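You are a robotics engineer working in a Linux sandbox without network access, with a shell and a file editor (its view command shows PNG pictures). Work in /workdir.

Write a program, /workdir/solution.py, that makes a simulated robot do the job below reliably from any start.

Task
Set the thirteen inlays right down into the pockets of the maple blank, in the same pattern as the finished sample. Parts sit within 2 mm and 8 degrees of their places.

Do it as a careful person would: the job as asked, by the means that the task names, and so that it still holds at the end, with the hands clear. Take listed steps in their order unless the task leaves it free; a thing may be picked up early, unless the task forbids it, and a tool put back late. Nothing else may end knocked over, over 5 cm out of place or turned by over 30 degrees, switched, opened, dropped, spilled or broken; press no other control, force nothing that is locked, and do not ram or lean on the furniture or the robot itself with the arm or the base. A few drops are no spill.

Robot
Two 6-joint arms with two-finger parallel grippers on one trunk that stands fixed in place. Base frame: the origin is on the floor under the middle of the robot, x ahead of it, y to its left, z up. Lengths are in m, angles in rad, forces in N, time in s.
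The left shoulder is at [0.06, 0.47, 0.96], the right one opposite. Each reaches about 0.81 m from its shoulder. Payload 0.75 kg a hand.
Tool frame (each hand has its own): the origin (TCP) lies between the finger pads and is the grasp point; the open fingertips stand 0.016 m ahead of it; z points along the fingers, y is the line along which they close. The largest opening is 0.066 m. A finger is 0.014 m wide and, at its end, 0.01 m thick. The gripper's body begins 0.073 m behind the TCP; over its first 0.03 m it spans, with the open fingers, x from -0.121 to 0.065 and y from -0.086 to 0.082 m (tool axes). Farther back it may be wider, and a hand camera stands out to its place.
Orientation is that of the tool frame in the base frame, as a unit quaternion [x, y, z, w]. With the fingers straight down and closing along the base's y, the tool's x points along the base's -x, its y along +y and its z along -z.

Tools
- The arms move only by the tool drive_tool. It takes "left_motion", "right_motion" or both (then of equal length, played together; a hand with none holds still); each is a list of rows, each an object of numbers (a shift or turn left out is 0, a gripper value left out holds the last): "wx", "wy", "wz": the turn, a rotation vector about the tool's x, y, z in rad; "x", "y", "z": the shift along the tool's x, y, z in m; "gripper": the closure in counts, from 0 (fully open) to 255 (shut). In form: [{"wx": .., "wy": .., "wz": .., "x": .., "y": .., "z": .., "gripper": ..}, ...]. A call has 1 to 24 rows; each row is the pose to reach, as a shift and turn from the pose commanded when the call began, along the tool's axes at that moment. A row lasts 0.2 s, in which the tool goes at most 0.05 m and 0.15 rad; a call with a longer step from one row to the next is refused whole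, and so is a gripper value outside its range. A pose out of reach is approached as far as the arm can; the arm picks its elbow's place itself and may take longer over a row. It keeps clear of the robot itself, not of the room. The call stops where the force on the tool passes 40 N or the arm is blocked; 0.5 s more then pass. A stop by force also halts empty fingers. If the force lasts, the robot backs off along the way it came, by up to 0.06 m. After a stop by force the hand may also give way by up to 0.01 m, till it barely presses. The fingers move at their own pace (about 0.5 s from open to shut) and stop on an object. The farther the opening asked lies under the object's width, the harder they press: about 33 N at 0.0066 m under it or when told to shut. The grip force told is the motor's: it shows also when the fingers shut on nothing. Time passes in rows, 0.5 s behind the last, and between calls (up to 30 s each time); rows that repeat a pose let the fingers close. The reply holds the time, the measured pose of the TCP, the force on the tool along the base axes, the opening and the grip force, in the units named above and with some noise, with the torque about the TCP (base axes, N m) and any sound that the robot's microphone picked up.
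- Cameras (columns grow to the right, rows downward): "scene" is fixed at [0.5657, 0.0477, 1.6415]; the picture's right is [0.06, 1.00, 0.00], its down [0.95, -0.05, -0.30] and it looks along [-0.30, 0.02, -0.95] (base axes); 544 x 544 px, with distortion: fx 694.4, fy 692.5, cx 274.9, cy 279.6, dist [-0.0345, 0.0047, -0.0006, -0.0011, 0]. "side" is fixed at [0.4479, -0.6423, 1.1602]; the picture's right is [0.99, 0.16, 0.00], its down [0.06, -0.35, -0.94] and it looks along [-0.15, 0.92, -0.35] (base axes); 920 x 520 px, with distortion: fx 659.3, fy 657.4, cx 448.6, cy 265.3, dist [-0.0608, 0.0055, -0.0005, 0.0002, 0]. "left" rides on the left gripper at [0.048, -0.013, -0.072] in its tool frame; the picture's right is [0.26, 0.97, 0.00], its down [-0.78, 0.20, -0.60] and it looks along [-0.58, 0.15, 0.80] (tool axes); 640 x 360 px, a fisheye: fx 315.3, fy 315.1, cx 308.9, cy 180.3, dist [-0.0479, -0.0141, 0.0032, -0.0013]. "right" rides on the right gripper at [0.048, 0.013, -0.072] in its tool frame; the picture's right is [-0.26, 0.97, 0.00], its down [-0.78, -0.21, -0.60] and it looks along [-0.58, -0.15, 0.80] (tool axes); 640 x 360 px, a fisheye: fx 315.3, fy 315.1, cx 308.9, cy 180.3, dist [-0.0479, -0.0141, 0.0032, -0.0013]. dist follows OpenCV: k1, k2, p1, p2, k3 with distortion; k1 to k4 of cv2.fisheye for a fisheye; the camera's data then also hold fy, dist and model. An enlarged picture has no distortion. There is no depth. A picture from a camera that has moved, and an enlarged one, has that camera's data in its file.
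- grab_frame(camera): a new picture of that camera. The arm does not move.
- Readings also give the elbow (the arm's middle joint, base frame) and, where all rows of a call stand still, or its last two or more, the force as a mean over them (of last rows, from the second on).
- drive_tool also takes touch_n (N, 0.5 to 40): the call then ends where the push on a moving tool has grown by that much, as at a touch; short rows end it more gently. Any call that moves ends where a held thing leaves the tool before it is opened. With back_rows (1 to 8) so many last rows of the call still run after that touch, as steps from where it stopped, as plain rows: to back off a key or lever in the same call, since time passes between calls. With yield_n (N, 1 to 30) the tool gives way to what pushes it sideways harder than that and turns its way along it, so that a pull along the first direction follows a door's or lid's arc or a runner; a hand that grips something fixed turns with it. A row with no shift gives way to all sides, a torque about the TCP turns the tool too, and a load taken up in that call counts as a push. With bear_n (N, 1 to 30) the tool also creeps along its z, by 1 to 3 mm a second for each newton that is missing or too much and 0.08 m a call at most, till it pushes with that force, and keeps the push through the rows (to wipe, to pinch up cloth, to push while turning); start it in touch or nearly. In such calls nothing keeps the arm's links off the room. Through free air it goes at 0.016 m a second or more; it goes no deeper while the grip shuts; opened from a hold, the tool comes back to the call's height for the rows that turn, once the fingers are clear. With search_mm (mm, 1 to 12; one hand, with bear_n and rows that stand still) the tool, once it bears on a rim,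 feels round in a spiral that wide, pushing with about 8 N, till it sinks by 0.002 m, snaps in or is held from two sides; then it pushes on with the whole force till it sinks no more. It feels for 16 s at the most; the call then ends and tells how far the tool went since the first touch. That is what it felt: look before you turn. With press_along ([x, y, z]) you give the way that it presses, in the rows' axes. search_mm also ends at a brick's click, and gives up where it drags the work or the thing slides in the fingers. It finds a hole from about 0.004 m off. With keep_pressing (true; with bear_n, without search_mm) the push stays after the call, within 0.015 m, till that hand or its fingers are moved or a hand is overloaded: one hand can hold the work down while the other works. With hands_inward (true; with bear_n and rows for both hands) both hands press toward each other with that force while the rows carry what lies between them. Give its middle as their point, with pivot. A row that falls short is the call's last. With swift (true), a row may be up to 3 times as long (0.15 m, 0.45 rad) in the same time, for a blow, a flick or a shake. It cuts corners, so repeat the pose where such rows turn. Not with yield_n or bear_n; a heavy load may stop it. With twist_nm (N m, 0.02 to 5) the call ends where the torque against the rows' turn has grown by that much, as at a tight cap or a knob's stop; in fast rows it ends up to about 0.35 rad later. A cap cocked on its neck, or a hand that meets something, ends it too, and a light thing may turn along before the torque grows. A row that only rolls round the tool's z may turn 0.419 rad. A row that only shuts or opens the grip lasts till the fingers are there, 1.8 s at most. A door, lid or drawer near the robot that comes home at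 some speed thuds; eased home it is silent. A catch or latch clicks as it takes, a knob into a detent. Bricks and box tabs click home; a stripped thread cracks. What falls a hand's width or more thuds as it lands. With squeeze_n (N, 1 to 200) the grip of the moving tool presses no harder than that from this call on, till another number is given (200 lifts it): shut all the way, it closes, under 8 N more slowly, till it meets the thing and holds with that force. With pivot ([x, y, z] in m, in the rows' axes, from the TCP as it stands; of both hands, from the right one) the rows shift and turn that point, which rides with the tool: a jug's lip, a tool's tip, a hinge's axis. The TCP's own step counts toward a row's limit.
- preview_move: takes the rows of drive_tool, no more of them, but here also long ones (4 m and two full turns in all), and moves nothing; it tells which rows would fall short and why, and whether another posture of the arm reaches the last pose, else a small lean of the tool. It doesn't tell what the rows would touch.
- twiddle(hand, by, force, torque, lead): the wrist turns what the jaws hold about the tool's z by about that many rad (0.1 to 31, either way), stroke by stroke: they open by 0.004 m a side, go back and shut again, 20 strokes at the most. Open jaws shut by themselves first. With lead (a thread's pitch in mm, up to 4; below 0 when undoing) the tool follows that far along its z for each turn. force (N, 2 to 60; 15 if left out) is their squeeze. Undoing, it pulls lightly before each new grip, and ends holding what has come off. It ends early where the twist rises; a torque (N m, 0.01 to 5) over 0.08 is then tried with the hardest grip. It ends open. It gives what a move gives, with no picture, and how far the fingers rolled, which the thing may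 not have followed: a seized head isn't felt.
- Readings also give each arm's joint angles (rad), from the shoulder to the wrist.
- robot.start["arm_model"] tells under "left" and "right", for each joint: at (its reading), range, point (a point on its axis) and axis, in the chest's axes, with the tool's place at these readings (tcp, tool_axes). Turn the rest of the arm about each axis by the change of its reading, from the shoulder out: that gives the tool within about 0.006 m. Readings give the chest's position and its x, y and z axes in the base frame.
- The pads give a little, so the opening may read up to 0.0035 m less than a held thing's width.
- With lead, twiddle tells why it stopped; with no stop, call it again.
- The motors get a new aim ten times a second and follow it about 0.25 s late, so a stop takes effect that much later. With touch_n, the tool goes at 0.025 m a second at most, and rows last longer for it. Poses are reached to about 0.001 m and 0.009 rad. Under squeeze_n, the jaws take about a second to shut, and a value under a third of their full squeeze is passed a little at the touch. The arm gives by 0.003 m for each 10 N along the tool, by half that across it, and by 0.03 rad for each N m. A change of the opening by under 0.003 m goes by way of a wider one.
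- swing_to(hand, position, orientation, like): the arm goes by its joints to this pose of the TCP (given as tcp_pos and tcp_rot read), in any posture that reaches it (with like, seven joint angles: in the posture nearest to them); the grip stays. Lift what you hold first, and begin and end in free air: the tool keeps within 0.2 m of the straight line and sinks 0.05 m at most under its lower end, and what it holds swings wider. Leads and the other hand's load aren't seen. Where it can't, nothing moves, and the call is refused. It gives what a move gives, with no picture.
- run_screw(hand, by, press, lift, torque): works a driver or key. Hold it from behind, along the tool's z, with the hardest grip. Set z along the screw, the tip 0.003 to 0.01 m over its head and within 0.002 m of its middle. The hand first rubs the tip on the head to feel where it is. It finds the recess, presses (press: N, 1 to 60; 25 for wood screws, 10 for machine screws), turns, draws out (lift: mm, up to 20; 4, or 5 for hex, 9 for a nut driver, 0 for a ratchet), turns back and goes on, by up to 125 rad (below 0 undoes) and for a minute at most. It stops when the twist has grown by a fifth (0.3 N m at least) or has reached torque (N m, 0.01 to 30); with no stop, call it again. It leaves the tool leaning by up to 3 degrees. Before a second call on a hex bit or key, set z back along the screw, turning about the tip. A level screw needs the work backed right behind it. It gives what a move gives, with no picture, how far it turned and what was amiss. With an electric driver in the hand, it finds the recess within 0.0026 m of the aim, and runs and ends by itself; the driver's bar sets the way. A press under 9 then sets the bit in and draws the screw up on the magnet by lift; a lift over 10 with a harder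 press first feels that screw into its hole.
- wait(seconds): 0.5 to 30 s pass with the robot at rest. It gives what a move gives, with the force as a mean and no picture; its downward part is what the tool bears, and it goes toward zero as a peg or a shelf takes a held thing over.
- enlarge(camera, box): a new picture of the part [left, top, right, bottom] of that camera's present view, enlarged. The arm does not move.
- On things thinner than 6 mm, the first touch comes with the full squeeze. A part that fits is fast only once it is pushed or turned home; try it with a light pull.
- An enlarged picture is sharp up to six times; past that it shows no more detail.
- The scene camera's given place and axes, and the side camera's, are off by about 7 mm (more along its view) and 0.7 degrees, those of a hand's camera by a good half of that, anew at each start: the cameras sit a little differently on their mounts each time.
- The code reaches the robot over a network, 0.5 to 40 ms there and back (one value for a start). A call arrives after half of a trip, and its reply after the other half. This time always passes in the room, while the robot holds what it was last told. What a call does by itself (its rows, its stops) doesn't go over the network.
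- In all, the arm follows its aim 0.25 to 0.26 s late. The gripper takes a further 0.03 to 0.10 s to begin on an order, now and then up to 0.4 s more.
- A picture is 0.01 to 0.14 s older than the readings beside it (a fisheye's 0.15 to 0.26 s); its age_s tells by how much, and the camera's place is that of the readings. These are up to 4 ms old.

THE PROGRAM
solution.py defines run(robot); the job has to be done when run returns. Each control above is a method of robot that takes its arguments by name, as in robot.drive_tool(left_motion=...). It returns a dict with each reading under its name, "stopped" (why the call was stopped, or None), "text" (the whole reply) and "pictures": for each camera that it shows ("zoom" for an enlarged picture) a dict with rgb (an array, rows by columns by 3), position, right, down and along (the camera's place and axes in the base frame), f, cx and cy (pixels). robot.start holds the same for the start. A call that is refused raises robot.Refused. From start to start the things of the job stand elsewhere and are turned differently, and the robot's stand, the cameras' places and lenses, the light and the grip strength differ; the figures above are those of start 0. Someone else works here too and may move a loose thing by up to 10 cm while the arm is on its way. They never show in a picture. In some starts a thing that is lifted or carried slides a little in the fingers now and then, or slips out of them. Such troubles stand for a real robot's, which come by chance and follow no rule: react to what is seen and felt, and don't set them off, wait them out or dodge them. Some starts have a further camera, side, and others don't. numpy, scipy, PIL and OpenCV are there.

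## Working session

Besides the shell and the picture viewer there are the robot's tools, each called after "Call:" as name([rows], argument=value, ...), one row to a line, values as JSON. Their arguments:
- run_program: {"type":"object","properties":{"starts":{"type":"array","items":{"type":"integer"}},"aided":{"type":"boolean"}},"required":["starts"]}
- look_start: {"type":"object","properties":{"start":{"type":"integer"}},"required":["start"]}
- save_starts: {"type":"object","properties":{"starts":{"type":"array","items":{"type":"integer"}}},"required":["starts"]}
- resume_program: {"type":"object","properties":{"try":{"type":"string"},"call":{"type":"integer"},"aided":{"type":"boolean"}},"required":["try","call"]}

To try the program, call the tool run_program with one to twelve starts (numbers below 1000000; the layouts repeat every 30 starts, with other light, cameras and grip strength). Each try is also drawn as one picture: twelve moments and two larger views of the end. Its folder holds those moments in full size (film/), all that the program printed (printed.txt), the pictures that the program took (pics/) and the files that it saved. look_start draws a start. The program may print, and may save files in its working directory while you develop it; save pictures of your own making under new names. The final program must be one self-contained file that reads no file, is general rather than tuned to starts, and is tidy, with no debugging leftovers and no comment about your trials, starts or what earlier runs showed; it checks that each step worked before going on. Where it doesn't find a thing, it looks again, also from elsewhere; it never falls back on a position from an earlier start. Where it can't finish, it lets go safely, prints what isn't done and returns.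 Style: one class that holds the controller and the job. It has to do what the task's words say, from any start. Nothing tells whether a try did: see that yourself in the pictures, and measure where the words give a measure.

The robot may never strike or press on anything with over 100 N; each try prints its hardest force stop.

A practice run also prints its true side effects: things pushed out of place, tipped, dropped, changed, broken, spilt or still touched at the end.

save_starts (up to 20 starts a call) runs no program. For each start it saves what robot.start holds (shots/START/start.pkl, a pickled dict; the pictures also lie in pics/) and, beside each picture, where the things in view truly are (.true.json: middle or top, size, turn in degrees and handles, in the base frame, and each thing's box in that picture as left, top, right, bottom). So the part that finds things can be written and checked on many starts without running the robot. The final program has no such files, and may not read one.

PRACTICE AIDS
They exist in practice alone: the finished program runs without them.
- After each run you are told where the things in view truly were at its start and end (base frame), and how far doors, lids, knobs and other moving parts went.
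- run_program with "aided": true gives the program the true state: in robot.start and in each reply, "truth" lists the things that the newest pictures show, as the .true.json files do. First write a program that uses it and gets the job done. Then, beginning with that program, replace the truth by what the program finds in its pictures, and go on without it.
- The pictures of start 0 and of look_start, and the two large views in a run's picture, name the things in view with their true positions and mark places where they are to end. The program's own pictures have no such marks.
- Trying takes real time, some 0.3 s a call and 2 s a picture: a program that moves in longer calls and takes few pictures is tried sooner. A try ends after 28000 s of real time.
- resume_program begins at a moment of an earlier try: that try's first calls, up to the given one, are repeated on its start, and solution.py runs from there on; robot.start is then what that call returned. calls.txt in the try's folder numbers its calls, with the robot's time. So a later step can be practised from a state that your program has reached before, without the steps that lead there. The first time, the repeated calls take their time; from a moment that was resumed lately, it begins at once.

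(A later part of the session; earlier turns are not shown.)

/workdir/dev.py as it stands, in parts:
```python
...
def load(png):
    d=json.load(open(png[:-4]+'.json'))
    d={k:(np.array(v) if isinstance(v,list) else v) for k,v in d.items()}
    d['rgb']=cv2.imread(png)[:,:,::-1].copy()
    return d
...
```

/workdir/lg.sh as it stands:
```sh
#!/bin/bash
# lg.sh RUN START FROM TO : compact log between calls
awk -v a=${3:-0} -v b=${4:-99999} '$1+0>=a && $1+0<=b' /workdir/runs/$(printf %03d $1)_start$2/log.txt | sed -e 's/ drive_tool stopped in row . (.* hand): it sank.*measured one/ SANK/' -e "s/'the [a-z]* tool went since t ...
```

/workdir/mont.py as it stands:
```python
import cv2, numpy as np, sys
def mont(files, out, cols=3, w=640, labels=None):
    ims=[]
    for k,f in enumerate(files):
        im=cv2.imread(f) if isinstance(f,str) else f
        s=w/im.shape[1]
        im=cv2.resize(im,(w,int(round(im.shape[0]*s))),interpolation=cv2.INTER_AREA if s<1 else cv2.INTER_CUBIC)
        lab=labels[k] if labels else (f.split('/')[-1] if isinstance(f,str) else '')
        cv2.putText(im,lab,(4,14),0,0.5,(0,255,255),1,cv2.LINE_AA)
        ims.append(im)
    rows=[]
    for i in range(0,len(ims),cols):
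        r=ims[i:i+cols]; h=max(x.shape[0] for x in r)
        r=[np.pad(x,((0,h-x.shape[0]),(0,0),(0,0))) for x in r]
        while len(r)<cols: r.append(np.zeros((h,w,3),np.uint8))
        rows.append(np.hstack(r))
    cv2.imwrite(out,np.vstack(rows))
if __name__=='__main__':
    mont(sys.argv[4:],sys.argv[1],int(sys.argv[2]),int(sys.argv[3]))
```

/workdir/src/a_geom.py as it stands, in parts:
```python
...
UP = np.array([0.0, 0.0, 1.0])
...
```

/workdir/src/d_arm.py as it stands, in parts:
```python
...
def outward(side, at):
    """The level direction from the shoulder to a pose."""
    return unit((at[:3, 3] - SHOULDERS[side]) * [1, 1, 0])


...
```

Call:
run_program(starts=[31,33,38,45])

```text
start 31: the program ran to its end; ended at 1734 s after 1047 calls; force stops 0; side effects: none; picture: runs/019_start31/film.png
truly, at the start (base frame, m): red arrow inlay middle [0.473, 0.113, 0.753], turned -101.0 degrees; black dot inlay middle [0.428, 0.087, 0.753], turned 86.0 degrees; teal bar inlay middle [0.477, -0.066, 0.753], turned -95.0 degrees; purple diamond inlay middle [0.428, -0.069, 0.753], turned 100.0 degrees; black bar inlay middle [0.381, 0.236, 0.746], turned 95.0 degrees; red dot inlay middle [0.473, 0.061, 0.753], turned 91.0 degrees; teal lozenge inlay middle [0.381, 0.008, 0.746], turned 118.0 degrees; red dot inlay middle [0.49, -0.14, 0.753], turned -156.0 degrees; black bar inlay middle [0.392, -0.106, 0.746], turned 171.0 degrees; purple diamond inlay middle [0.428, 0.139, 0.753], turned 96.0 degrees; teal bar inlay middle [0.473, 0.009, 0.753], turned -10.0 degrees; black dot inlay middle [0.428, -0.017, 0.753], turned 87.0 degrees; red arrow inlay middle [0.467, 0.206, 0.753], turned -162.0 degrees; felt-topped inlay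 board middle [0.451, 0.035, 0.743], turned -90.0 degrees; pocketed maple blank middle [0.553, 0.035, 0.764], turned -90.0 degrees; green cue tip middle [0.412, 0.319, 0.761], turned -90.0 degrees
truly, at the end (base frame, m): red arrow inlay middle [0.554, -0.105, 0.789], turned -90.0 degrees; black dot inlay middle [0.554, 0.149, 0.789], turned 103.0 degrees; teal bar inlay middle [0.554, 0.131, 0.789], turned -90.0 degrees; purple diamond inlay middle [0.553, -0.036, 0.789], turned 90.0 degrees; black bar inlay middle [0.554, 0.081, 0.789], turned -91.0 degrees; red dot inlay middle [0.553, 0.064, 0.789], turned 117.0 degrees; teal lozenge inlay middle [0.554, 0.035, 0.789], turned 90.0 degrees; red dot inlay middle [0.554, 0.006, 0.789], turned 110.0 degrees; black bar inlay middle [0.554, -0.011, 0.789], turned 90.0 degrees; purple diamond inlay middle [0.554, 0.106, 0.789], turned 90.0 degrees; teal bar inlay middle [0.554, -0.061, 0.789], turned -90.0 degrees; black dot inlay middle [0.554, -0.078, 0.789], turned 178.0 degrees; red arrow inlay middle [0.554, 0.174, 0.789], turned 90.0 degrees; blue cue tip middle [0.412, 0.373, 0.761], turned -90.0 degrees; black cue tip middle [0.412, 0.427, 0.761], turned -90.0 degrees; green cue tip middle [0.412, 0.319, 0.761], turned -90.0 degrees
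M175 the teal bar does not go into its pocket
M317 the red dot does not go into its pocket
M514 the purple diamond does not go into its pocket
M718 the purple diamond does not go into its pocket
M930 the red dot does not go into its pocket
All thirteen inlays are set.

start 33: the program ran to its end; ended at 2528 s after 1458 calls; force stops 0; side effects: none; picture: runs/019_start33/film.png
truly, at the start (base frame, m): red arrow inlay middle [0.533, 0.115, 0.753], turned -102.0 degrees; black dot inlay middle [0.448, 0.035, 0.746], turned 171.0 degrees; teal bar inlay middle [0.531, -0.041, 0.753], turned 2.0 degrees; purple diamond inlay middle [0.485, -0.066, 0.753], turned 99.0 degrees; black bar inlay middle [0.489, 0.194, 0.753], turned -7.0 degrees; red dot inlay middle [0.517, 0.077, 0.753], turned -131.0 degrees; teal lozenge inlay middle [0.487, 0.038, 0.753], turned -83.0 degrees; red dot inlay middle [0.509, -0.112, 0.753], turned 122.0 degrees; black bar inlay middle [0.437, -0.067, 0.746], turned -70.0 degrees; purple diamond inlay middle [0.488, 0.142, 0.753], turned 95.0 degrees; teal bar inlay middle [0.531, 0.011, 0.753], turned -11.0 degrees; black dot inlay middle [0.476, -0.019, 0.753], turned -50.0 degrees; red arrow inlay middle [0.548, 0.166, 0.753], turned -112.0 degrees; green cue tip middle [0.462, 0.319, 0.761], turned -90.0 degrees; blue cue tip middle [0.462, 0.373, 0.761], turned -90.0 degrees; white ferrule middle [0.51, 0.319, 0.759], turned -90.0 degrees
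truly, at the end (base frame, m): red arrow inlay middle [0.516, -0.043, 0.753], turned -91.0 degrees; black dot inlay middle [0.604, 0.149, 0.789], turned 87.0 degrees; teal bar inlay middle [0.506, 0.004, 0.753], turned -10.0 degrees; purple diamond inlay middle [0.604, -0.036, 0.789], turned 90.0 degrees; black bar inlay middle [0.604, 0.081, 0.789], turned -90.0 degrees; red dot inlay middle [0.604, 0.064, 0.789], turned 138.0 degrees; teal lozenge inlay middle [0.604, 0.035, 0.789], turned -90.0 degrees; red dot inlay middle [0.604, 0.006, 0.789], turned 78.0 degrees; black bar inlay middle [0.604, -0.011, 0.789], turned -91.0 degrees; purple diamond inlay middle [0.604, 0.106, 0.789], turned 90.0 degrees; teal bar inlay middle [0.604, 0.131, 0.789], turned -90.0 degrees; black dot inlay middle [0.604, -0.078, 0.789], turned -46.0 degrees; red arrow inlay middle [0.604, 0.175, 0.789], turned 90.0 degrees; blue cue tip middle [0.462, 0.373, 0.761], turned -90.0 degrees; black cue tip middle [0.462, 0.427, 0.761], turned -90.0 degrees; green cue tip middle [0.462, 0.319, 0.761], turned -90.0 degrees
M101 the blank is not where it was
M137 the blank is not where it was
M188 the blank is not where it was
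M540 the blank is not where it was
M623 the blank is not where it was
M669 the blank is not where it was
M707 the blank is not where it was
M750 the blank is not where it was
M910 the blank is not where it was
M941 the blank is not where it was
M971 the blank is not where it was
M1005 the blank is not where it was
M1044 the blank is not where it was
M1082 the blank is not where it was
M1136 the blank is not where it was
M1165 the blank is not where it was
M1227 the black dot sits badly in the fingers
M1393 the purple diamond does not sit in its pocket
Not set: red arrow (pocket 1 from the right), teal bar (pocket 3 from the right)

start 38: the program ran to its end; ended at 1981 s after 1130 calls; force stops 0; side effects: none; picture: runs/019_start38/film.png
truly, at the start (base frame, m): red arrow inlay middle [0.545, 0.031, 0.753], turned 10.0 degrees; black dot inlay middle [0.491, -0.04, 0.753], turned 87.0 degrees; teal bar inlay middle [0.539, -0.169, 0.753], turned 4.0 degrees; purple diamond inlay middle [0.489, -0.18, 0.753], turned 23.0 degrees; black bar inlay middle [0.416, 0.034, 0.746], turned 38.0 degrees; red dot inlay middle [0.536, -0.065, 0.753], turned 92.0 degrees; teal lozenge inlay middle [0.431, -0.032, 0.746], turned -82.0 degrees; red dot inlay middle [0.54, -0.221, 0.753], turned 83.0 degrees; black bar inlay middle [0.438, -0.241, 0.746], turned -76.0 degrees; purple diamond inlay middle [0.476, 0.13, 0.746], turned 100.0 degrees; teal bar inlay middle [0.538, -0.117, 0.753], turned -9.0 degrees; black dot inlay middle [0.493, -0.144, 0.753], turned 88.0 degrees; red arrow inlay middle [0.529, 0.105, 0.747], turned 139.0 degrees; green cue tip middle [0.462, 0.219, 0.761], turned -90.0 degrees; blue cue tip middle [0.462, 0.273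, 0.761], turned -90.0 degrees; white ferrule middle [0.51, 0.219, 0.759], turned -90.0 degrees
truly, at the end (base frame, m): red arrow inlay middle [0.603, -0.205, 0.789], turned -90.0 degrees; black dot inlay middle [0.606, 0.05, 0.792], turned -34.0 degrees; teal bar inlay middle [0.603, -0.161, 0.789], turned -90.0 degrees; purple diamond inlay middle [0.604, -0.136, 0.789], turned 90.0 degrees; black bar inlay middle [0.605, -0.019, 0.789], turned -90.0 degrees; red dot inlay middle [0.604, -0.036, 0.789], turned 63.0 degrees; teal lozenge inlay middle [0.604, -0.065, 0.789], turned -90.0 degrees; red dot inlay middle [0.604, -0.094, 0.789], turned -145.0 degrees; black bar inlay middle [0.604, -0.111, 0.789], turned 90.0 degrees; purple diamond inlay middle [0.604, 0.006, 0.789], turned 90.0 degrees; teal bar inlay middle [0.605, 0.031, 0.789], turned 90.0 degrees; black dot inlay middle [0.604, -0.179, 0.789], turned -119.0 degrees; red arrow inlay middle [0.605, 0.075, 0.789], turned 89.0 degrees; brown cue tip middle [0.462, 0.381, 0.761], turned -90.0 degrees; black cue tip middle [0.462, 0.327, 0.761], turned -90.0 degrees; blue cue tip middle [0.462, 0.273, 0.761], turned -90.0 degrees
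M431 the black dot does not sit in its pocket
M481 the blank is not where it was
M628 the black bar does not go into its pocket
M821 the red arrow sits badly in the fingers
M910 the red arrow does not go into its pocket
M1063 the black dot does not sit in its pocket
M1104 the left arm stopped: stopped in row 3 (left hand): the held thing left the tool; the commanded pose is now the measured one
Not set: black dot (pocket 12 from the right)

start 45: the program ran to its end; ended at 2140 s after 1235 calls; force stops 0; side effects: none; picture: runs/019_start45/film.png
truly, at the start (base frame, m): red arrow inlay middle [0.405, 0.124, 0.753], turned -100.0 degrees; black dot inlay middle [0.334, 0.111, 0.746], turned -90.0 degrees; teal bar inlay middle [0.439, -0.055, 0.744], turned -19.0 degrees; purple diamond inlay middle [0.331, -0.054, 0.748], turned -80.0 degrees; black bar inlay middle [0.329, 0.197, 0.75], turned 97.0 degrees; red dot inlay middle [0.405, 0.072, 0.753], turned 92.0 degrees; teal lozenge inlay middle [0.352, 0.064, 0.753], turned -11.0 degrees; red dot inlay middle [0.451, -0.087, 0.746], turned -93.0 degrees; black bar inlay middle [0.36, -0.119, 0.753], turned 56.0 degrees; purple diamond inlay middle [0.327, 0.158, 0.748], turned -96.0 degrees; teal bar inlay middle [0.406, 0.02, 0.753], turned -9.0 degrees; black dot inlay middle [0.361, -0.007, 0.753], turned 88.0 degrees; red arrow inlay middle [0.404, 0.176, 0.753], turned -85.0 degrees; felt-topped inlay board middle [0.384, 0.046, 0.743], turned -89.0 degrees; pocketed maple blank middle [0.503, 0.035, 0.764], turned -90.0 degrees; green cue tip middle [0.362, 0.319, 0.761], turned -90.0 degrees
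truly, at the end (base frame, m): red arrow inlay middle [0.504, -0.105, 0.789], turned -90.0 degrees; black dot inlay middle [0.504, 0.148, 0.789], turned -118.0 degrees; teal bar inlay middle [0.504, -0.061, 0.789], turned -90.0 degrees; purple diamond inlay middle [0.504, -0.036, 0.789], turned -90.0 degrees; black bar inlay middle [0.504, 0.081, 0.789], turned -90.0 degrees; red dot inlay middle [0.504, 0.064, 0.789], turned -163.0 degrees; teal lozenge inlay middle [0.503, 0.035, 0.789], turned 90.0 degrees; red dot inlay middle [0.504, 0.006, 0.789], turned 27.0 degrees; black bar inlay middle [0.504, -0.011, 0.789], turned 90.0 degrees; purple diamond inlay middle [0.503, 0.106, 0.789], turned 91.0 degrees; teal bar inlay middle [0.504, 0.131, 0.789], turned 90.0 degrees; black dot inlay middle [0.504, -0.079, 0.789], turned 102.0 degrees; red arrow inlay middle [0.503, 0.175, 0.789], turned 90.0 degrees; black cue tip middle [0.362, 0.427, 0.761], turned -90.0 degrees; blue cue tip middle [0.362, 0.373, 0.761], turned -90.0 degrees; brown cue tip middle [0.362, 0.481, 0.761], turned -90.0 degrees
M88 the black bar is not where it was seen
M528 the black bar does not sit in its pocket
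M558 the blank is not where it was
M708 the teal bar does not go into its pocket
M790 the blank is not where it was
All thirteen inlays are set.
```

```bash
cd /workdir; for s in 31 45; do echo == $s; grep "WORKED\|HOME\|PROUD\|OUT\|PRESSED\|MISHAP\|END" runs/019_start$s/log.txt | awk '{$2=""; print}' | sed 's/WORKED //; s/ pic / /' | cut -c1-120 | grep -v HOME; done
```

```text
== 31
78  arrow sl25 sway1.8 from (-1.5 -0.9 9.0) kin (3.1 2.1 5.4) seen (2.8 2.3 4.9) RIM
94  arrow sl24 sway1.8 from (-1.5 0.8 7.3) kin (0.2 -1.0 3.5) seen (-0.0 -0.6 3.1) RIM
122  bar sl25 sway1.8 from (-1.3 -0.3 8.3) kin (5.0 -0.3 6.5) seen (4.5 -0.3 6.0) RIM
132  bar sl25 sway1.8 from (-2.1 -0.3 7.0) kin (1.3 0.7 3.1) seen (1.1 0.1 3.2) RIM
143  bar sl26 sway2.5 from (-2.4 -0.9 8.0) kin (3.3 -2.2 4.9) seen (3.5 -1.9 4.5) RIM
154  bar sl25 sway1.2 from (-0.4 0.6 12.1) kin (3.6 1.4 4.2) seen (3.6 1.6 4.1) RIM
165  bar sl25 sway2.5 from (-1.8 -0.8 6.5) kin (2.5 0.2 5.2) seen (1.8 0.1 4.6) RIM
174  bar sl25 sway3.2 from (-1.0 -0.5 7.2) kin (3.3 1.0 4.4) seen (3.4 1.3 4.2) RIM
175  MISHAP the teal bar does not go into its pocket
211  bar sl41 sway1.8 from (0.1 -0.1 7.8) kin (4.0 0.3 5.3) seen (3.6 0.8 4.8) RIM
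219  bar sl41 sway1.8 from (0.1 0.1 8.3) kin (5.0 -0.4 5.7) seen (2.8 0.6 4.8) RIM
235  bar sl41 sway2.5 from (-0.7 0.0 7.5) kin (0.8 -1.0 1.9) seen (1.0 -0.8 2.0) IN
258  dot sl37 sway1.8 from (-1.5 -0.3 9.9) kin (5.4 -0.8 6.4) seen (5.0 0.8 5.3) RIM
267  dot sl37 sway1.8 from (-1.2 -1.3 8.6) kin (6.1 -0.5 6.9) seen (6.4 -0.4 6.8) RIM
276  dot sl37 sway2.5 from (-0.6 -0.6 9.4) kin (5.5 -0.1 10.0) seen (5.0 0.2 8.6) RIM
289  dot sl37 sway1.2 from (-0.5 -0.1 8.9) kin (2.8 0.3 4.4) seen (3.1 1.1 4.4) RIM
299  dot sl37 sway2.5 from (-0.2 -0.8 9.5) kin (2.7 -0.7 5.4) seen (2.3 0.3 4.7) RIM
316  dot sl37 sway3.2 from (-0.7 0.4 9.3) kin (4.3 1.6 5.0) seen (4.5 1.0 4.6) RIM
317  MISHAP the red dot does not go into its pocket
360  bar sl24 sway1.8 from (-1.3 -0.0 8.2) kin (0.8 -1.1 5.4) seen (0.0 0.1 4.6) RIM
369  bar sl25 sway1.8 from (-1.3 -0.5 7.3) kin (1.2 0.4 4.4) seen (1.1 -0.0 4.2) RIM
376  bar sl25 sway2.5 from (-1.3 0.5 9.2) kin (4.5 1.3 5.4) seen (4.5 1.0 5.2) RIM
387  bar sl25 sway1.2 from (-0.1 0.1 7.8) kin (3.8 0.1 3.9) seen (4.6 0.2 4.3) RIM
397  bar sl25 sway2.5 from (-2.3 -0.2 9.4) kin (1.5 0.6 4.4) seen (1.5 0.0 4.4) RIM
413  bar sl24 sway3.2 from (-0.9 1.1 8.3) kin (1.5 0.1 0.6) seen (0.7 0.4 0.0) IN
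442  bar sl12 sway1.8 from (-1.1 0.1 7.8) kin (0.2 -0.3 0.7) seen (0.3 -0.4 0.6) IN
464  diamond sl13 sway1.8 from (-1.5 -0.1 8.5) kin (3.3 0.1 5.0) seen (3.6 0.5 5.0) RIM
475  diamond sl13 sway1.8 from (-1.1 0.1 7.5) kin (5.5 0.2 6.4) seen (5.7 -0.6 7.0) RIM
483  diamond sl13 sway2.5 from (-1.7 -0.3 9.6) kin (4.4 -0.1 5.3) seen (3.9 0.2 5.1) RIM
490  diamond sl12 sway1.2 from (-1.6 -0.2 9.0) kin (3.8 0.7 3.7) seen (4.1 -0.1 4.3) RIM
501  diamond sl12 sway2.5 from (-1.5 -0.8 6.9) kin (3.5 -0.5 4.2) seen (3.7 -0.3 4.5) RIM
513  diamond sl13 sway3.2 from (-0.5 0.3 7.3) kin (5.9 -1.3 8.4) seen (5.8 -1.3 8.4) RIM
514  MISHAP the purple diamond does not go into its pocket
548  dot sl18 sway1.8 from (-2.0 1.0 6.4) kin (0.7 -0.5 0.8) seen (0.6 -0.3 0.8) IN
573  arrow sl6 sway1.8 from (-1.1 -0.5 7.8) kin (7.1 0.2 6.9) seen (7.1 0.6 6.7) RIM
584  arrow sl5 sway1.8 from (-2.1 -0.2 9.0) kin (0.2 1.0 1.6) seen (-0.3 0.9 1.3) IN
617  bar sl24 sway1.8 from (-1.6 -0.6 9.1) kin (1.2 -1.2 1.5) seen (0.5 0.1 0.6) IN
645  dot sl24 sway1.8 from (-0.9 -0.6 8.8) kin (0.3 -1.0 1.1) seen (0.1 -0.4 0.7) IN
669  diamond sl25 sway1.8 from (-0.6 0.1 7.5) kin (3.9 -0.9 4.5) seen (4.6 -0.2 4.9) RIM
680  diamond sl25 sway1.8 from (-1.3 -0.2 8.9) kin (4.4 0.0 6.1) seen (4.3 1.1 5.5) RIM
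688  diamond sl25 sway2.5 from (-1.5 0.7 8.6) kin (4.2 0.3 4.3) seen (4.6 -0.4 4.9) RIM
699  diamond sl24 sway1.2 from (-0.4 -0.7 10.9) kin (4.7 0.4 5.0) seen (5.4 -0.1 5.2) RIM
708  diamond sl25 sway2.5 from (-1.8 -0.8 7.1) kin (5.0 -0.8 5.6) seen (5.0 -0.2 5.3) RIM
717  diamond sl24 sway3.2 from (-0.9 -0.3 10.6) kin (4.7 -2.1 6.1) seen (4.7 -1.8 5.5) RIM
718  MISHAP the purple diamond does not go into its pocket
764  diamond sl25 sway1.8 from (-2.0 0.5 7.8) kin (4.8 0.5 5.4) seen (4.7 0.7 5.4) RIM
775  diamond sl25 sway1.8 from (-0.4 0.7 11.5) kin (5.7 0.2 5.5) seen (5.8 0.2 5.6) RIM
786  diamond sl24 sway2.5 from (-0.3 -0.7 14.7) kin (2.8 -0.3 4.9) seen (3.2 0.2 5.1) RIM
796  diamond sl24 sway1.2 from (-0.7 -0.4 6.3) kin (-0.0 0.1 0.1) seen (0.0 0.2 -0.1) IN
823  dot sl30 sway1.8 from (-2.2 -0.5 5.8) kin (-0.3 0.4 0.8) seen (-0.4 -0.2 1.0) IN
850  lozenge sl24 sway1.8 from (-0.6 -0.0 8.7) kin (0.2 -0.6 1.5) seen (-0.3 -0.3 1.1) IN
880  dot sl31 sway1.8 from (-0.9 -0.3 7.0) kin (5.6 1.3 7.6) seen (5.8 0.6 7.6) RIM
891  dot sl31 sway1.8 from (-2.7 0.2 10.6) kin (7.1 -0.9 8.2) seen (7.5 -0.0 7.6) RIM
902  dot sl30 sway2.5 from (-1.5 1.0 9.0) kin (4.4 -0.8 9.6) seen (4.3 -0.6 9.3) RIM
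913  dot sl30 sway1.2 from (-1.3 0.1 8.3) kin (5.1 0.5 5.6) seen (5.4 0.3 5.3) RIM
922  dot sl30 sway2.5 from (-1.9 -0.3 8.4) kin (4.3 0.6 5.8) seen (4.6 1.2 6.0) RIM
929  dot sl30 sway3.2 from (-1.5 -1.4 8.0) kin (4.2 0.6 5.2) seen (4.1 0.5 5.1) RIM
930  MISHAP the red dot does not go into its pocket
965  dot sl30 sway1.8 from (-2.0 0.2 5.7) kin (0.3 -0.1 0.3) seen (0.0 -0.1 0.1) IN
998  diamond sl19 sway1.8 from (-0.2 -1.0 8.1) kin (4.9 2.0 6.4) seen (4.9 2.4 6.1) RIM
1012  diamond sl18 sway1.8 from (-0.8 0.1 7.4) kin (0.5 -0.6 5.1) seen (0.2 -0.3 4.9) RIM
1023  diamond sl18 sway2.5 from (-1.5 -0.9 8.9) kin (-0.8 0.6 -0.8) seen (0.1 0.1 -0.2) IN
1047  END cpu 162
== 45
59  arrow sl44 sway1.8 from (-1.2 0.6 8.8) kin (5.4 1.3 5.9) seen (5.7 0.8 6.1) RIM
67  arrow sl44 sway1.8 from (-0.7 -0.9 9.9) kin (5.1 0.5 6.5) seen (4.8 1.7 5.9) RIM
78  arrow sl43 sway2.5 from (-1.9 -0.7 7.8) kin (0.6 -0.7 1.4) seen (-0.1 -0.7 1.3) IN
88  MISHAP the black bar is not where it was seen
133  bar sl26 sway1.8 from (-1.1 -0.5 7.6) kin (2.6 1.4 4.5) seen (2.2 1.4 4.0) RIM
143  bar sl26 sway1.8 from (-2.0 0.3 8.0) kin (4.2 2.4 5.2) seen (4.0 2.6 4.6) RIM
152  bar sl26 sway2.5 from (-1.8 0.5 9.3) kin (7.7 -1.3 6.5) seen (7.7 -1.0 6.7) RIM
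159  bar sl26 sway1.2 from (-0.5 -0.3 8.4) kin (1.7 2.7 3.3) seen (2.1 2.5 3.7) RIM
170  bar sl25 sway2.5 from (-2.1 0.2 10.0) kin (0.2 0.2 -0.8) seen (0.2 0.0 -0.7) IN
204  bar sl1 sway1.8 from (-2.0 -0.4 5.1) kin (6.6 -0.5 4.7) seen (7.0 0.1 4.8) RIM
227  bar sl0 sway1.8 from (0.7 -0.1 9.4) kin (1.0 0.1 2.6) seen (0.7 0.0 2.2) IN
284  dot sl1 sway1.8 from (-1.0 0.9 8.4) kin (4.5 1.3 5.9) seen (4.7 1.4 5.8) RIM
295  dot sl1 sway1.8 from (-2.5 0.8 6.8) kin (5.5 -1.9 6.6) seen (4.8 -2.3 6.3) RIM
306  dot sl2 sway2.5 from (-2.7 0.0 7.9) kin (5.6 2.2 6.4) seen (5.2 2.5 6.1) RIM
316  dot sl0 sway1.2 from (-1.2 0.7 8.0) kin (0.2 -0.7 1.7) seen (0.5 -0.3 1.9) IN
356  arrow sl1 sway1.8 from (-1.4 1.0 7.2) kin (7.8 0.3 6.7) seen (7.5 0.1 7.0) RIM
364  arrow sl1 sway1.8 from (-1.6 -0.5 8.7) kin (5.3 -0.9 5.6) seen (5.2 -0.8 6.1) RIM
373  arrow sl1 sway2.5 from (-1.3 0.1 8.6) kin (2.4 0.4 5.2) seen (3.1 1.0 5.5) RIM
386  arrow sl1 sway1.2 from (-1.5 0.8 8.9) kin (0.2 0.2 0.9) seen (-0.2 0.1 1.0) IN
442  diamond sl0 sway1.8 from (-1.8 0.3 8.7) kin (0.5 -0.1 4.6) seen (0.4 -0.6 4.4) RIM
453  diamond sl1 sway1.8 from (-1.2 -0.7 8.8) kin (-0.2 0.1 0.7) seen (0.2 -0.1 1.1) IN
487  bar sl31 sway1.8 from (-1.3 1.0 7.3) kin (3.4 -0.2 4.1) seen (3.0 0.8 3.7) RIM
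503  bar sl31 sway1.8 from (-1.5 -0.3 7.2) kin (3.0 0.8 4.7) seen (2.8 1.4 4.3) RIM
511  bar sl30 sway2.5 from (-2.3 -1.1 7.9) kin (2.4 0.1 2.7) seen (2.2 0.5 2.5) IN
515  PROUD 4 138 s0.77 c1.00 n81 [-0.4 0.8 13.7 |-12.7 -0.7 0.0]
522  PRESSED 4 right sl29
524  OUT 4 140 s0.31 c0.00 n78 [-0.2 -1.3 1.0 |6.2 1.2 -2.8]
526  OUT 4 141 s0.17 c0.00 n78 [-0.7 -2.3 0.2 |11.7 -0.3 0.2]
528  OUT 4 142 s0.31 c0.00 n48 [-0.6 0.6 0.3 |-4.1 -5.4 -0.8]
528  MISHAP the black bar does not sit in its pocket
558  MISHAP the blank is not where it was
639  bar sl20 sway1.8 from (-1.6 1.3 9.0) kin (6.5 0.1 6.1) seen (6.1 0.1 5.8) RIM
654  bar sl19 sway1.8 from (-2.1 0.6 6.7) kin (5.1 0.3 6.3) seen (4.5 -0.2 6.0) RIM
665  bar sl18 sway2.5 from (-1.7 0.1 7.7) kin (2.1 -1.4 6.5) seen (1.7 -0.5 6.2) RIM
676  bar sl19 sway1.2 from (-2.2 1.1 10.4) kin (1.5 1.0 5.6) seen (0.8 0.3 5.3) RIM
696  bar sl18 sway2.5 from (-1.1 -1.2 9.2) kin (0.6 3.8 5.9) seen (0.5 2.6 5.6) RIM
707  bar sl18 sway3.2 from (-2.4 -0.8 5.3) kin (0.6 0.2 3.9) seen (1.1 0.1 4.5) RIM
708  MISHAP the teal bar does not go into its pocket
754  bar sl18 sway1.8 from (-1.0 -0.3 9.1) kin (4.5 1.6 4.1) seen (5.0 1.9 4.2) RIM
771  bar sl18 sway1.8 from (-0.4 0.2 11.4) kin (2.3 -0.5 5.5) seen (1.2 -0.2 5.1) RIM
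779  bar sl19 sway2.5 from (-0.2 0.1 9.5) kin (4.4 -1.6 5.3) seen (3.4 -2.1 5.0) RIM
790  MISHAP the blank is not where it was
836  bar sl18 sway1.8 from (-0.6 0.2 8.6) kin (0.7 -0.3 5.0) seen (0.5 -0.1 4.7) RIM
853  bar sl19 sway1.8 from (-0.0 -0.3 9.1) kin (0.6 -0.4 4.2) seen (0.9 0.2 4.4) RIM
866  bar sl18 sway2.5 from (-1.6 0.8 7.6) kin (-0.6 1.0 1.4) seen (-0.3 0.6 1.4) IN
902  dot sl18 sway1.8 from (-1.5 0.7 9.6) kin (-0.4 -0.7 0.8) seen (-0.5 -1.0 0.9) IN
929  bar sl30 sway1.8 from (-0.4 -0.1 8.0) kin (1.0 -0.0 3.8) seen (1.2 -0.0 3.9) RIM
940  bar sl30 sway1.8 from (-2.6 -0.7 6.6) kin (0.7 0.2 3.5) seen (0.8 -0.2 3.7) RIM
964  dot sl30 sway1.8 from (-1.3 0.2 6.8) kin (5.0 0.3 5.8) seen (5.1 1.3 5.5) RIM
981  dot sl30 sway1.8 from (-1.4 -0.4 8.9) kin (1.3 -0.0 1.1) seen (0.7 0.1 0.5) IN
1014  lozenge sl26 sway1.8 from (-0.0 -0.6 6.9) kin (1.7 -1.6 3.9) seen (1.8 -1.3 3.8) RIM
1025  lozenge sl26 sway1.8 from (-1.6 0.6 10.1) kin (2.0 -0.5 4.3) seen (1.7 -0.8 3.9) RIM
1032  lozenge sl26 sway2.5 from (-2.2 -0.1 9.0) kin (2.4 -0.1 4.2) seen (2.6 0.2 4.5) RIM
1041  lozenge sl26 sway1.2 from (-1.3 0.0 7.4) kin (2.3 -1.9 3.6) seen (2.6 -1.8 3.7) RIM
1050  lozenge sl26 sway2.5 from (-0.8 -0.6 9.8) kin (-0.6 -0.3 -0.3) seen (-0.7 0.3 -0.1) IN
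1084  dot sl12 sway1.8 from (-1.1 -0.2 11.2) kin (2.4 -1.1 5.3) seen (2.5 -1.5 5.3) RIM
1092  dot sl13 sway1.8 from (-1.4 -0.8 10.1) kin (6.6 0.6 10.6) seen (6.1 0.9 9.8) RIM
1106  dot sl12 sway2.5 from (-1.7 0.1 6.3) kin (1.1 -0.4 1.4) seen (0.7 -0.1 1.1) IN
1155  diamond sl19 sway1.8 from (-0.6 0.7 8.3) kin (4.6 -0.2 4.4) seen (5.0 0.2 4.8) RIM
1164  diamond sl19 sway1.8 from (-1.7 -0.3 7.5) kin (3.4 -1.7 4.7) seen (3.6 -1.1 4.7) RIM
1185  diamond sl19 sway2.5 from (-1.3 -0.3 6.1) kin (4.4 -1.3 5.3) seen (4.2 -1.1 5.2) RIM
1196  diamond sl20 sway1.2 from (-0.8 -0.2 7.8) kin (5.2 -0.5 5.5) seen (4.9 0.3 5.0) RIM
1215  diamond sl18 sway2.5 from (-1.6 -0.9 9.2) kin (1.1 0.4 -0.0) seen (0.9 0.3 -0.1) IN
1235  END cpu 227
```

```bash
cd /workdir && cat > t22.py <<'EOF'
from dev import *
import re
def calls(run):
    f=open(f'runs/{run}/calls.pkl','rb'); out={}
    while True:
        try: d=pickle.load(f); out.setdefault(d['n'],d)
        except Exception: return out
if __name__=='__main__':
  for run in sys.argv[1:]:
    C=calls(run)
    for l in open(f'runs/{run}/log.txt'):
        m=re.match(r'\s*(\d+).*WORKED (\w+) sl(\d+) sway(\S+) from \((.*?)\) kin \((.*?)\) seen \((.*?)\) (\w+)',l)
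        if not m: continue
        n=int(m[1]); a,b,c=C[n-3],C[n-2],C[n-1]; o=outward(c['side'],c['hand']); R=np.array([o,np.cross(UP,o),UP])
        seen=np.array(m[7].split(),float); mid=seen-R@(c['hand'][:3,3]-b['hand'][:3,3])*1e3
        print(n,m[2][:3],m[3],m[4],'from',m[5],'| swept',mid.round(1),'| relaxed',seen,m[8],'dq',((b['q']-a['q'])*1e3).round().astype(int),'F',(R@(np.array(b['F'])-a['F'])).round())
EOF
python3 t22.py 019_start31 | sed 's/  */ /g; s/\[ /[/g'
```

```text
Traceback (most recent call last):
  File "/workdir/t22.py", line 14, in <module>
    n=int(m[1]); a,b,c=C[n-3],C[n-2],C[n-1]; o=outward(c['side'],c['hand']); R=np.array([o,np.cross(UP,o),UP])
                       ~^^^^^
KeyError: 75
```

```bash
cd /workdir && sed -i 's/a,b,c=C\[n-3\],C\[n-2\],C\[n-1\]/b,c=C[n-2],C[n-1]; a=C[max(k for k in C if k<n-2)]/' t22.py && python3 t22.py 019_start31 | sed 's/  */ /g; s/\[ /[/g'
```

```text
78 arr 25 1.8 from -1.5 -0.9 9.0 | swept [2.7 1.9 4.8] | relaxed [2.8 2.3 4.9] RIM dq [0 21 -23 19 -3 -10] F [-5. 1. 4.]
94 arr 24 1.8 from -1.5 0.8 7.3 | swept [-0.1 -0.5 3.4] | relaxed [-0. -0.6 3.1] RIM dq [-3 14 -15 2 2 -7] F [-3. -0. 2.]
122 bar 25 1.8 from -1.3 -0.3 8.3 | swept [3.3 -0.6 3.7] | relaxed [4.5 -0.3 6. ] RIM dq [-3 26 -37 7 2 -5] F [-8. -0. 2.]
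132 bar 25 1.8 from -2.1 -0.3 7.0 | swept [1.3 0.2 3.8] | relaxed [1.1 0.1 3.2] RIM dq [2 16 -18 -4 -6 5] F [-5. 1. 5.]
143 bar 26 2.5 from -2.4 -0.9 8.0 | swept [3.1 -2. 4.4] | relaxed [3.5 -1.9 4.5] RIM dq [-2 16 -16 -7 -17 7] F [-5. -1. 1.]
154 bar 25 1.2 from -0.4 0.6 12.1 | swept [3.3 1.3 3.6] | relaxed [3.6 1.6 4.1] RIM dq [0 30 -30 0 -3 0] F [-2. -0. 1.]
165 bar 25 2.5 from -1.8 -0.8 6.5 | swept [2.1 0.3 4.1] | relaxed [1.8 0.1 4.6] RIM dq [2 10 -9 -7 -18 12] F [-6. -1. 1.]
174 bar 25 3.2 from -1.0 -0.5 7.2 | swept [3.5 1.3 4.2] | relaxed [3.4 1.3 4.2] RIM dq [5 21 -28 -12 0 3] F [-2. -0. 3.]
211 bar 41 1.8 from 0.1 -0.1 7.8 | swept [3.3 0.5 4.7] | relaxed [3.6 0.8 4.8] RIM dq [-1 14 -15 -5 -11 -3] F [-1. 0. 1.]
219 bar 41 1.8 from 0.1 0.1 8.3 | swept [2.9 0.3 4.8] | relaxed [2.8 0.6 4.8] RIM dq [-10 25 -51 43 6 -34] F [6. 1. 1.]
235 bar 41 2.5 from -0.7 0.0 7.5 | swept [1.3 -0.8 3.3] | relaxed [1. -0.8 2. ] IN dq [0 17 -16 -10 -1 5] F [-3. -1. 2.]
258 dot 37 1.8 from -1.5 -0.3 9.9 | swept [4.4 0.5 4.9] | relaxed [5. 0.8 5.3] RIM dq [1 25 -30 2 -16 4] F [-2. 1. 2.]
267 dot 37 1.8 from -1.2 -1.3 8.6 | swept [5.3 -0.6 5.2] | relaxed [6.4 -0.4 6.8] RIM dq [3 33 -51 -7 3 7] F [-5. -0. 3.]
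276 dot 37 2.5 from -0.6 -0.6 9.4 | swept [3.7 -0.5 4. ] | relaxed [5. 0.2 8.6] RIM dq [1 23 -28 1 -9 -5] F [-2. 2. 3.]
289 dot 37 1.2 from -0.5 -0.1 8.9 | swept [2.6 0.9 4.5] | relaxed [3.1 1.1 4.4] RIM dq [2 14 -10 0 -14 -5] F [-6. -1. 1.]
299 dot 37 2.5 from -0.2 -0.8 9.5 | swept [1.8 -0.4 4.7] | relaxed [2.3 0.3 4.7] RIM dq [0 17 -19 -2 -3 3] F [-1. 0. 2.]
316 dot 37 3.2 from -0.7 0.4 9.3 | swept [3.9 0.7 4.1] | relaxed [4.5 1. 4.6] RIM dq [2 26 -32 2 -4 -4] F [-0. -0. 1.]
360 bar 24 1.8 from -1.3 -0.0 8.2 | swept [1.3 -0.7 4.9] | relaxed [0. 0.1 4.6] RIM dq [-4 14 -16 7 -4 -11] F [-3. -0. 2.]
369 bar 25 1.8 from -1.3 -0.5 7.3 | swept [1. -0.1 3.7] | relaxed [1.1 -0. 4.2] RIM dq [0 10 -5 9 -11 -9] F [-6. 0. 5.]
376 bar 25 2.5 from -1.3 0.5 9.2 | swept [4.2 1.3 4.6] | relaxed [4.5 1. 5.2] RIM dq [0 14 -5 17 -29 -9] F [-1. -0. -0.]
387 bar 25 1.2 from -0.1 0.1 7.8 | swept [4.6 0.2 4.3] | relaxed [4.6 0.2 4.3] RIM dq [0 16 -15 5 -10 -5] F [-0. 1. 1.]
397 bar 25 2.5 from -2.3 -0.2 9.4 | swept [1.4 -0.3 4.3] | relaxed [1.5 0. 4.4] RIM dq [0 19 -17 7 -8 -8] F [-8. -2. 6.]
413 bar 24 3.2 from -0.9 1.1 8.3 | swept [0.7 0.1 -0.1] | relaxed [0.7 0.4 0. ] IN dq [-2 23 -18 2 -4 -7] F [-2. -0. 2.]
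442 bar 12 1.8 from -1.1 0.1 7.8 | swept [0.7 0. 0.6] | relaxed [0.3 -0.4 0.6] IN dq [2 17 -9 -5 -9 -1] F [-2. -0. 2.]
464 dia 13 1.8 from -1.5 -0.1 8.5 | swept [3.8 0.9 4.7] | relaxed [3.6 0.5 5. ] RIM dq [5 17 -18 -14 -12 11] F [2. -0. 8.]
475 dia 13 1.8 from -1.1 0.1 7.5 | swept [4.1 -0.5 4.1] | relaxed [5.7 -0.6 7. ] RIM dq [5 18 -19 -16 -12 8] F [-1. 1. 10.]
483 dia 13 2.5 from -1.7 -0.3 9.6 | swept [2.8 -0.1 3.7] | relaxed [3.9 0.2 5.1] RIM dq [1 19 -16 -5 -17 14] F [5. 1. 7.]
490 dia 12 1.2 from -1.6 -0.2 9.0 | swept [4.2 -0.5 4.3] | relaxed [4.1 -0.1 4.3] RIM dq [2 21 -21 -5 -14 11] F [2. 1. 6.]
501 dia 12 2.5 from -1.5 -0.8 6.9 | swept [3.8 0.1 5. ] | relaxed [3.7 -0.3 4.5] RIM dq [3 15 -20 -7 -9 11] F [1. 1. 9.]
513 dia 13 3.2 from -0.5 0.3 7.3 | swept [4.4 -0.5 4.7] | relaxed [5.8 -1.3 8.4] RIM dq [0 14 -16 -5 -13 2] F [2. 1. 7.]
548 dot 18 1.8 from -2.0 1.0 6.4 | swept [0.6 -0.3 0.8] | relaxed [0.6 -0.3 0.8] IN dq [0 10 3 -13 -23 9] F [-4. 0. 2.]
573 arr 6 1.8 from -1.1 -0.5 7.8 | swept [5.6 0.3 4.9] | relaxed [7.1 0.6 6.7] RIM dq [2 14 -17 -5 -18 0] F [1. 0. 10.]
584 arr 5 1.8 from -2.1 -0.2 9.0 | swept [-0.3 1.3 1.4] | relaxed [-0.3 0.9 1.3] IN dq [2 26 -26 2 5 -2] F [-0. 0. 10.]
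617 bar 24 1.8 from -1.6 -0.6 9.1 | swept [0.2 0.8 -0.8] | relaxed [0.5 0.1 0.6] IN dq [-2 28 -26 6 -2 -2] F [-10. 1. 4.]
645 dot 24 1.8 from -0.9 -0.6 8.8 | swept [0.5 -0.5 0.9] | relaxed [0.1 -0.4 0.7] IN dq [0 21 -16 -2 -2 -5] F [-9. 0. 2.]
669 dia 25 1.8 from -0.6 0.1 7.5 | swept [4.3 -0.8 5.2] | relaxed [4.6 -0.2 4.9] RIM dq [-5 7 2 14 -29 -14] F [-2. 1. 1.]
680 dia 25 1.8 from -1.3 -0.2 8.9 | swept [4.1 0.9 5.4] | relaxed [4.3 1.1 5.5] RIM dq [0 15 -14 4 -21 -3] F [4. -1. 0.]
688 dia 25 2.5 from -1.5 0.7 8.6 | swept [4.6 -0.8 4.8] | relaxed [4.6 -0.4 4.9] RIM dq [-3 12 0 12 -38 -16] F [5. 1. 4.]
699 dia 24 1.2 from -0.4 -0.7 10.9 | swept [4.8 -0.2 4.9] | relaxed [5.4 -0.1 5.2] RIM dq [2 26 -28 0 -6 -4] F [-8. 0. 4.]
708 dia 25 2.5 from -1.8 -0.8 7.1 | swept [5.4 -0.3 5.4] | relaxed [5. -0.2 5.3] RIM dq [-2 17 -21 11 -21 -17] F [-3. 0. 2.]
717 dia 24 3.2 from -0.9 -0.3 10.6 | swept [4.4 -1. 5.5] | relaxed [4.7 -1.8 5.5] RIM dq [-3 27 -35 7 -1 -14] F [-3. -0. 1.]
764 dia 25 1.8 from -2.0 0.5 7.8 | swept [3.9 0.6 5. ] | relaxed [4.7 0.7 5.4] RIM dq [-1 10 -2 9 -35 -12] F [-1. 0. 1.]
775 dia 25 1.8 from -0.4 0.7 11.5 | swept [5.2 0.2 6. ] | relaxed [5.8 0.2 5.6] RIM dq [-3 26 -28 11 -10 -9] F [2. 1. 1.]
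786 dia 24 2.5 from -0.3 -0.7 14.7 | swept [3.2 -0.2 5. ] | relaxed [3.2 0.2 5.1] RIM dq [1 28 -21 -2 -10 4] F [-4. 0. 1.]
796 dia 24 1.2 from -0.7 -0.4 6.3 | swept [-0.4 -0.3 -0.1] | relaxed [0. 0.2 -0.1] IN dq [-2 4 16 11 -26 -12] F [-4. 1. 0.]
823 dot 30 1.8 from -2.2 -0.5 5.8 | swept [-1. -0.2 0.2] | relaxed [-0.4 -0.2 1. ] IN dq [0 20 -22 7 6 -16] F [-15. -1. 0.]
850 loz 24 1.8 from -0.6 -0.0 8.7 | swept [-0.6 -0.3 -0.2] | relaxed [-0.3 -0.3 1.1] IN dq [0 23 -19 -3 5 -2] F [-3. 1. 4.]
880 dot 31 1.8 from -0.9 -0.3 7.0 | swept [3.9 0.7 4.9] | relaxed [5.8 0.6 7.6] RIM dq [4 19 -26 -10 -2 0] F [-5. 0. 2.]
891 dot 31 1.8 from -2.7 0.2 10.6 | swept [6.7 1. 5. ] | relaxed [7.5 -0. 7.6] RIM dq [-2 36 -49 0 -3 -1] F [-1. 1. 2.]
902 dot 30 2.5 from -1.5 1.0 9.0 | swept [3.6 0.1 4.4] | relaxed [4.3 -0.6 9.3] RIM dq [-2 24 -30 -5 -5 0] F [-5. -2. 3.]
913 dot 30 1.2 from -1.3 0.1 8.3 | swept [5. 0.4 5. ] | relaxed [5.4 0.3 5.3] RIM dq [0 17 -18 -8 -19 5] F [-1. 1. 2.]
922 dot 30 2.5 from -1.9 -0.3 8.4 | swept [5. 1.5 4.9] | relaxed [4.6 1.2 6. ] RIM dq [0 23 -28 -2 -11 0] F [-2. -0. 2.]
929 dot 30 3.2 from -1.5 -1.4 8.0 | swept [3.6 0.1 5.3] | relaxed [4.1 0.5 5.1] RIM dq [2 17 -21 -6 -11 3] F [-8. 0. 2.]
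965 dot 30 1.8 from -2.0 0.2 5.7 | swept [-0.2 -0. -0.5] | relaxed [0. -0.1 0.1] IN dq [-1 19 -17 1 -2 -9] F [-8. 0. 2.]
998 dia 19 1.8 from -0.2 -1.0 8.1 | swept [3.5 2.2 5.7] | relaxed [4.9 2.4 6.1] RIM dq [3 6 -1 2 -22 12] F [-3. 0. 2.]
1012 dia 18 1.8 from -0.8 0.1 7.4 | swept [0.4 0.1 4.4] | relaxed [0.2 -0.3 4.9] RIM dq [0 8 -5 -3 -6 -5] F [-9. 1. 8.]
1023 dia 18 2.5 from -1.5 -0.9 8.9 | swept [0.7 0.3 0.3] | relaxed [0.1 0.1 -0.2] IN dq [4 9 18 -9 -39 14] F [-1. 1. 2.]
```

```bash
cd /workdir && ./lg.sh 19 33 60 190 | grep -v "found pic" | cut -c1-150 | head -90
```

```text
 60 129 fingers 0.0 -> 13.0 hand (532.1 121.5 753.2)
 63 134 held pic 20 True s0.89 c0.97 n80 first [-0.7 -0.0 -0.3 |-0.0 0.3 0.0] o13.0
 66 138 fingers 26.0 -> 26.2 hand (437.9 0.8 741.9)
 69 142 plan 0 red arrow (439.0 -1.4 746.5) t0 y-160 s0.97 cost 1.7 right w26 slant 30>30 roll -0 seat
 75 161 track pic 22 s0.82 c0.79 n90 [1.6 2.6 0.1 |0.1 -0.1 -0.3] z 746.6
 80 167 track pic 23 s0.96 c0.90 n90 [-0.1 0.6 0.1 |0.0 0.1 0.1] z 746.8
 81 168 fingers 0.0 -> 25.0 hand (444.4 3.5 750.2)
 84 173 held pic 24 True s0.87 c0.01 n90 first [0.9 -0.1 0.5 |-0.0 -0.7 0.1] o25.0
 84 173 blank pic 24 0 True s0.76 n84 [0.5 -0.7 5.6 |-3.2 -3.4 -0.3]
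 84 173 off (-2.3 -0.7 9.5) tilt 1.7
 90 181 held pic 25 True s0.87 c0.03 n90 first [0.0 -0.0 0.0 |-0.0 0.2 -0.0] o25.0
 90 181 blank pic 25 0 True s0.86 n72 [0.6 1.3 -1.3 |0.4 -1.6 0.1]
 90 181 off (-1.6 0.3 11.1) tilt 0.3
 93 188 blank pic 26 0 True s0.72 n48 [0.6 -1.3 1.0 |-0.6 1.9 0.2]
 93 188 off (1.4 2.2 2.5) tilt 0.8
 93 188 WORKED arrow sl31 sway1.8 from (-1.1 1.2 11.1) kin (2.1 -0.2 2.9) seen (2.4 1.0 2.5) IN
 95 189 held pic 27 True s0.84 c0.01 n90 first [0.4 0.1 0.3 |0.1 0.1 -0.6] o25.0
 95 189 blank pic 27 0 True s0.90 n35 [0.4 0.3 3.1 |0.9 -1.3 -0.2]
 95 189 off (2.8 3.5 16.9) tilt 1.3
 101 198 held pic 28 True s0.89 c0.03 n90 first [-0.2 0.1 -0.1 |0.0 0.3 0.8] o25.0
 101 198 blank pic 28 0 False s0.08 n20 
 101 198 blank pic 28 0 False s0.08 n21 
 101 198 MISHAP the blank is not where it was
 106 217 held pic 29 True s0.91 c0.15 n90 first [0.1 -0.1 -0.1 |0.1 -0.5 -0.5] o25.0
 111 225 fingers 31.0 -> 30.7 hand (518.3 -70.5 756.8)
 120 230 overview pic 30
 120 230 survey 13 lacking set()
 120 230 plan 2 teal bar (531.7 -36.4 753.5) t0 y93 s0.78 cost 1.1 right w8 slant 42>42 roll 0 seat
 123 243 plan 2 teal bar (531.8 -33.1 753.5) t0 y92 s0.88 cost 1.0 right w8 slant 42>42 roll -0 seat
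 126 252 track pic 32 s0.91 c0.73 n77 [1.4 1.1 -0.4 |0.0 0.2 0.9] z 753.1
 130 256 track pic 33 s0.87 c0.45 n77 [0.6 -0.0 -0.1 |0.0 0.1 0.0] z 753.0
 131 258 fingers 0.0 -> 6.8 hand (533.0 -26.8 758.7)
 137 276 held pic 34 True s0.86 c0.11 n45 first [-0.3 0.0 -0.5 |0.1 -0.2 0.1] o6.8
 137 276 blank pic 34 2 False s0.95 n4 
 137 276 blank pic 34 2 False s0.96 n4 
 137 276 MISHAP the blank is not where it was
 140 281 held pic 35 True s0.88 c0.44 n46 first [0.1 -0.1 0.3 |-0.1 0.4 -0.1] o6.8
 144 287 fingers 20.0 -> 20.0 hand (521.5 -19.5 759.1)
 153 292 overview pic 36
 153 292 survey 13 lacking set()
 153 292 plan 4 black bar (437.0 -64.2 746.5) t0 y-159 s0.83 cost 4.8 right w8 slant 48>49 roll 0 seat
 153 292 plan 8 black bar (486.2 201.9 753.5) t0 y84 s0.92 cost 0.7 left w8 slant 36>36 roll 0 seat
 155 306 plan 8 black bar (488.6 197.6 746.7) t1 y84 s0.96 cost 0.6 left w8 slant 31>30 roll -1 seat
 157 312 track pic 38 s0.97 c0.84 n74 [-0.7 1.2 0.4 |-0.9 -1.1 0.1] z 747.2
 161 317 track pic 39 s0.94 c0.87 n76 [0.6 -1.3 1.8 |-0.6 -0.6 -0.1] z 749.0
 166 323 track pic 40 s0.92 c0.90 n76 [-1.0 0.9 0.7 |-0.0 -0.3 0.0] z 749.7
 167 324 fingers 0.0 -> 7.2 hand (489.1 201.9 753.0)
 170 330 held pic 41 True s0.93 c1.00 n43 first [0.4 0.1 -0.7 |0.1 -0.0 0.3] o7.2
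 170 330 blank pic 41 8 True s0.94 n73 [0.1 0.8 -0.2 |0.2 -0.6 0.4]
 170 330 off (-0.5 0.1 16.4) tilt 0.5
 173 334 held pic 42 True s0.94 c1.00 n43 first [0.0 0.0 -0.0 |0.0 -0.0 -0.0] o7.2
 173 334 blank pic 42 8 True s0.93 n77 [-1.0 -1.0 0.4 |0.1 -0.6 0.1]
 173 334 off (-0.4 0.7 7.5) tilt 0.2
 176 340 blank pic 43 8 True s0.90 n43 [0.6 -0.1 0.5 |-0.1 -0.7 0.1]
 176 340 off (3.8 -2.3 2.2) tilt 1.5
 176 340 WORKED bar sl32 sway1.8 from (-0.7 0.4 7.5) kin (4.8 0.5 2.6) seen (4.4 0.3 2.2) IN
 178 342 held pic 44 True s0.94 c1.00 n43 first [0.0 0.0 -0.0 |0.0 -0.0 -0.0] o7.2
 178 342 blank pic 44 8 True s0.74 n36 [0.5 -0.4 4.7 |-2.1 -0.1 0.7]
 178 342 off (2.8 -3.4 13.0) tilt 1.3
 183 348 held pic 45 True s0.94 c1.00 n43 first [-0.0 0.0 0.0 |0.0 0.0 0.0] o7.2
 183 348 blank pic 45 8 True s0.93 n80 [-0.8 0.1 -1.2 |0.2 -0.5 -0.7]
 183 348 off (-0.7 0.5 9.3) tilt 0.4
 186 355 blank pic 46 8 True s0.95 n31 [0.0 -0.4 1.3 |0.1 -0.4 -0.2]
 186 355 off (5.4 -1.8 6.2) tilt 1.1
 186 355 WORKED bar sl31 sway1.8 from (-0.9 0.1 9.3) kin (5.6 1.3 7.0) seen (5.5 1.6 6.2) RIM
 188 356 held pic 47 True s0.96 c1.00 n43 first [-0.2 0.0 -0.0 |0.0 0.0 0.0] o7.2
 188 356 blank pic 47 8 False s0.93 n5 
 188 356 blank pic 47 8 False s0.04 n25 
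 188 356 MISHAP the blank is not where it was
```

```bash
cd /workdir && cat v.py; python3 v.py 19 33 24 26 27 28 34 43 44 47
```

```text
# v.py RUN START pics...  -> /tmp/m.png
import sys,cv2,numpy as np
from mont import mont
run,st=sys.argv[1:3]; a=sys.argv[3:]; crop=1.0; raw=False
if a[0].startswith('c'): crop=float(a[0][1:]); a=a[1:]
if a[0]=='raw': raw=True; a=a[1:]
ims=[]
for n in a:
    d=f'/workdir/runs/{int(run):03d}_start{st}'
    if raw:
        import pickle; im=cv2.imdecode(pickle.load(open(f'{d}/k{int(n):03d}.pkl','rb'))['rgb'],1)[:,:,::-1]; im=(255*(im/255.)**.7).astype(np.uint8)
    else: im=cv2.imread(f'{d}/v{int(n):03d}.jpg')
    h,w=im.shape[:2]; m=int((1-crop)/2*h); k=int((1-crop)/2*w); ims.append(im[m:h-m,k:w-k].copy())
n=len(ims); cols=min(n,4) if n!=6 else 3
mont(ims,'/tmp/m.png',cols,{1:900,2:600,3:480}.get(cols,380),a)
```

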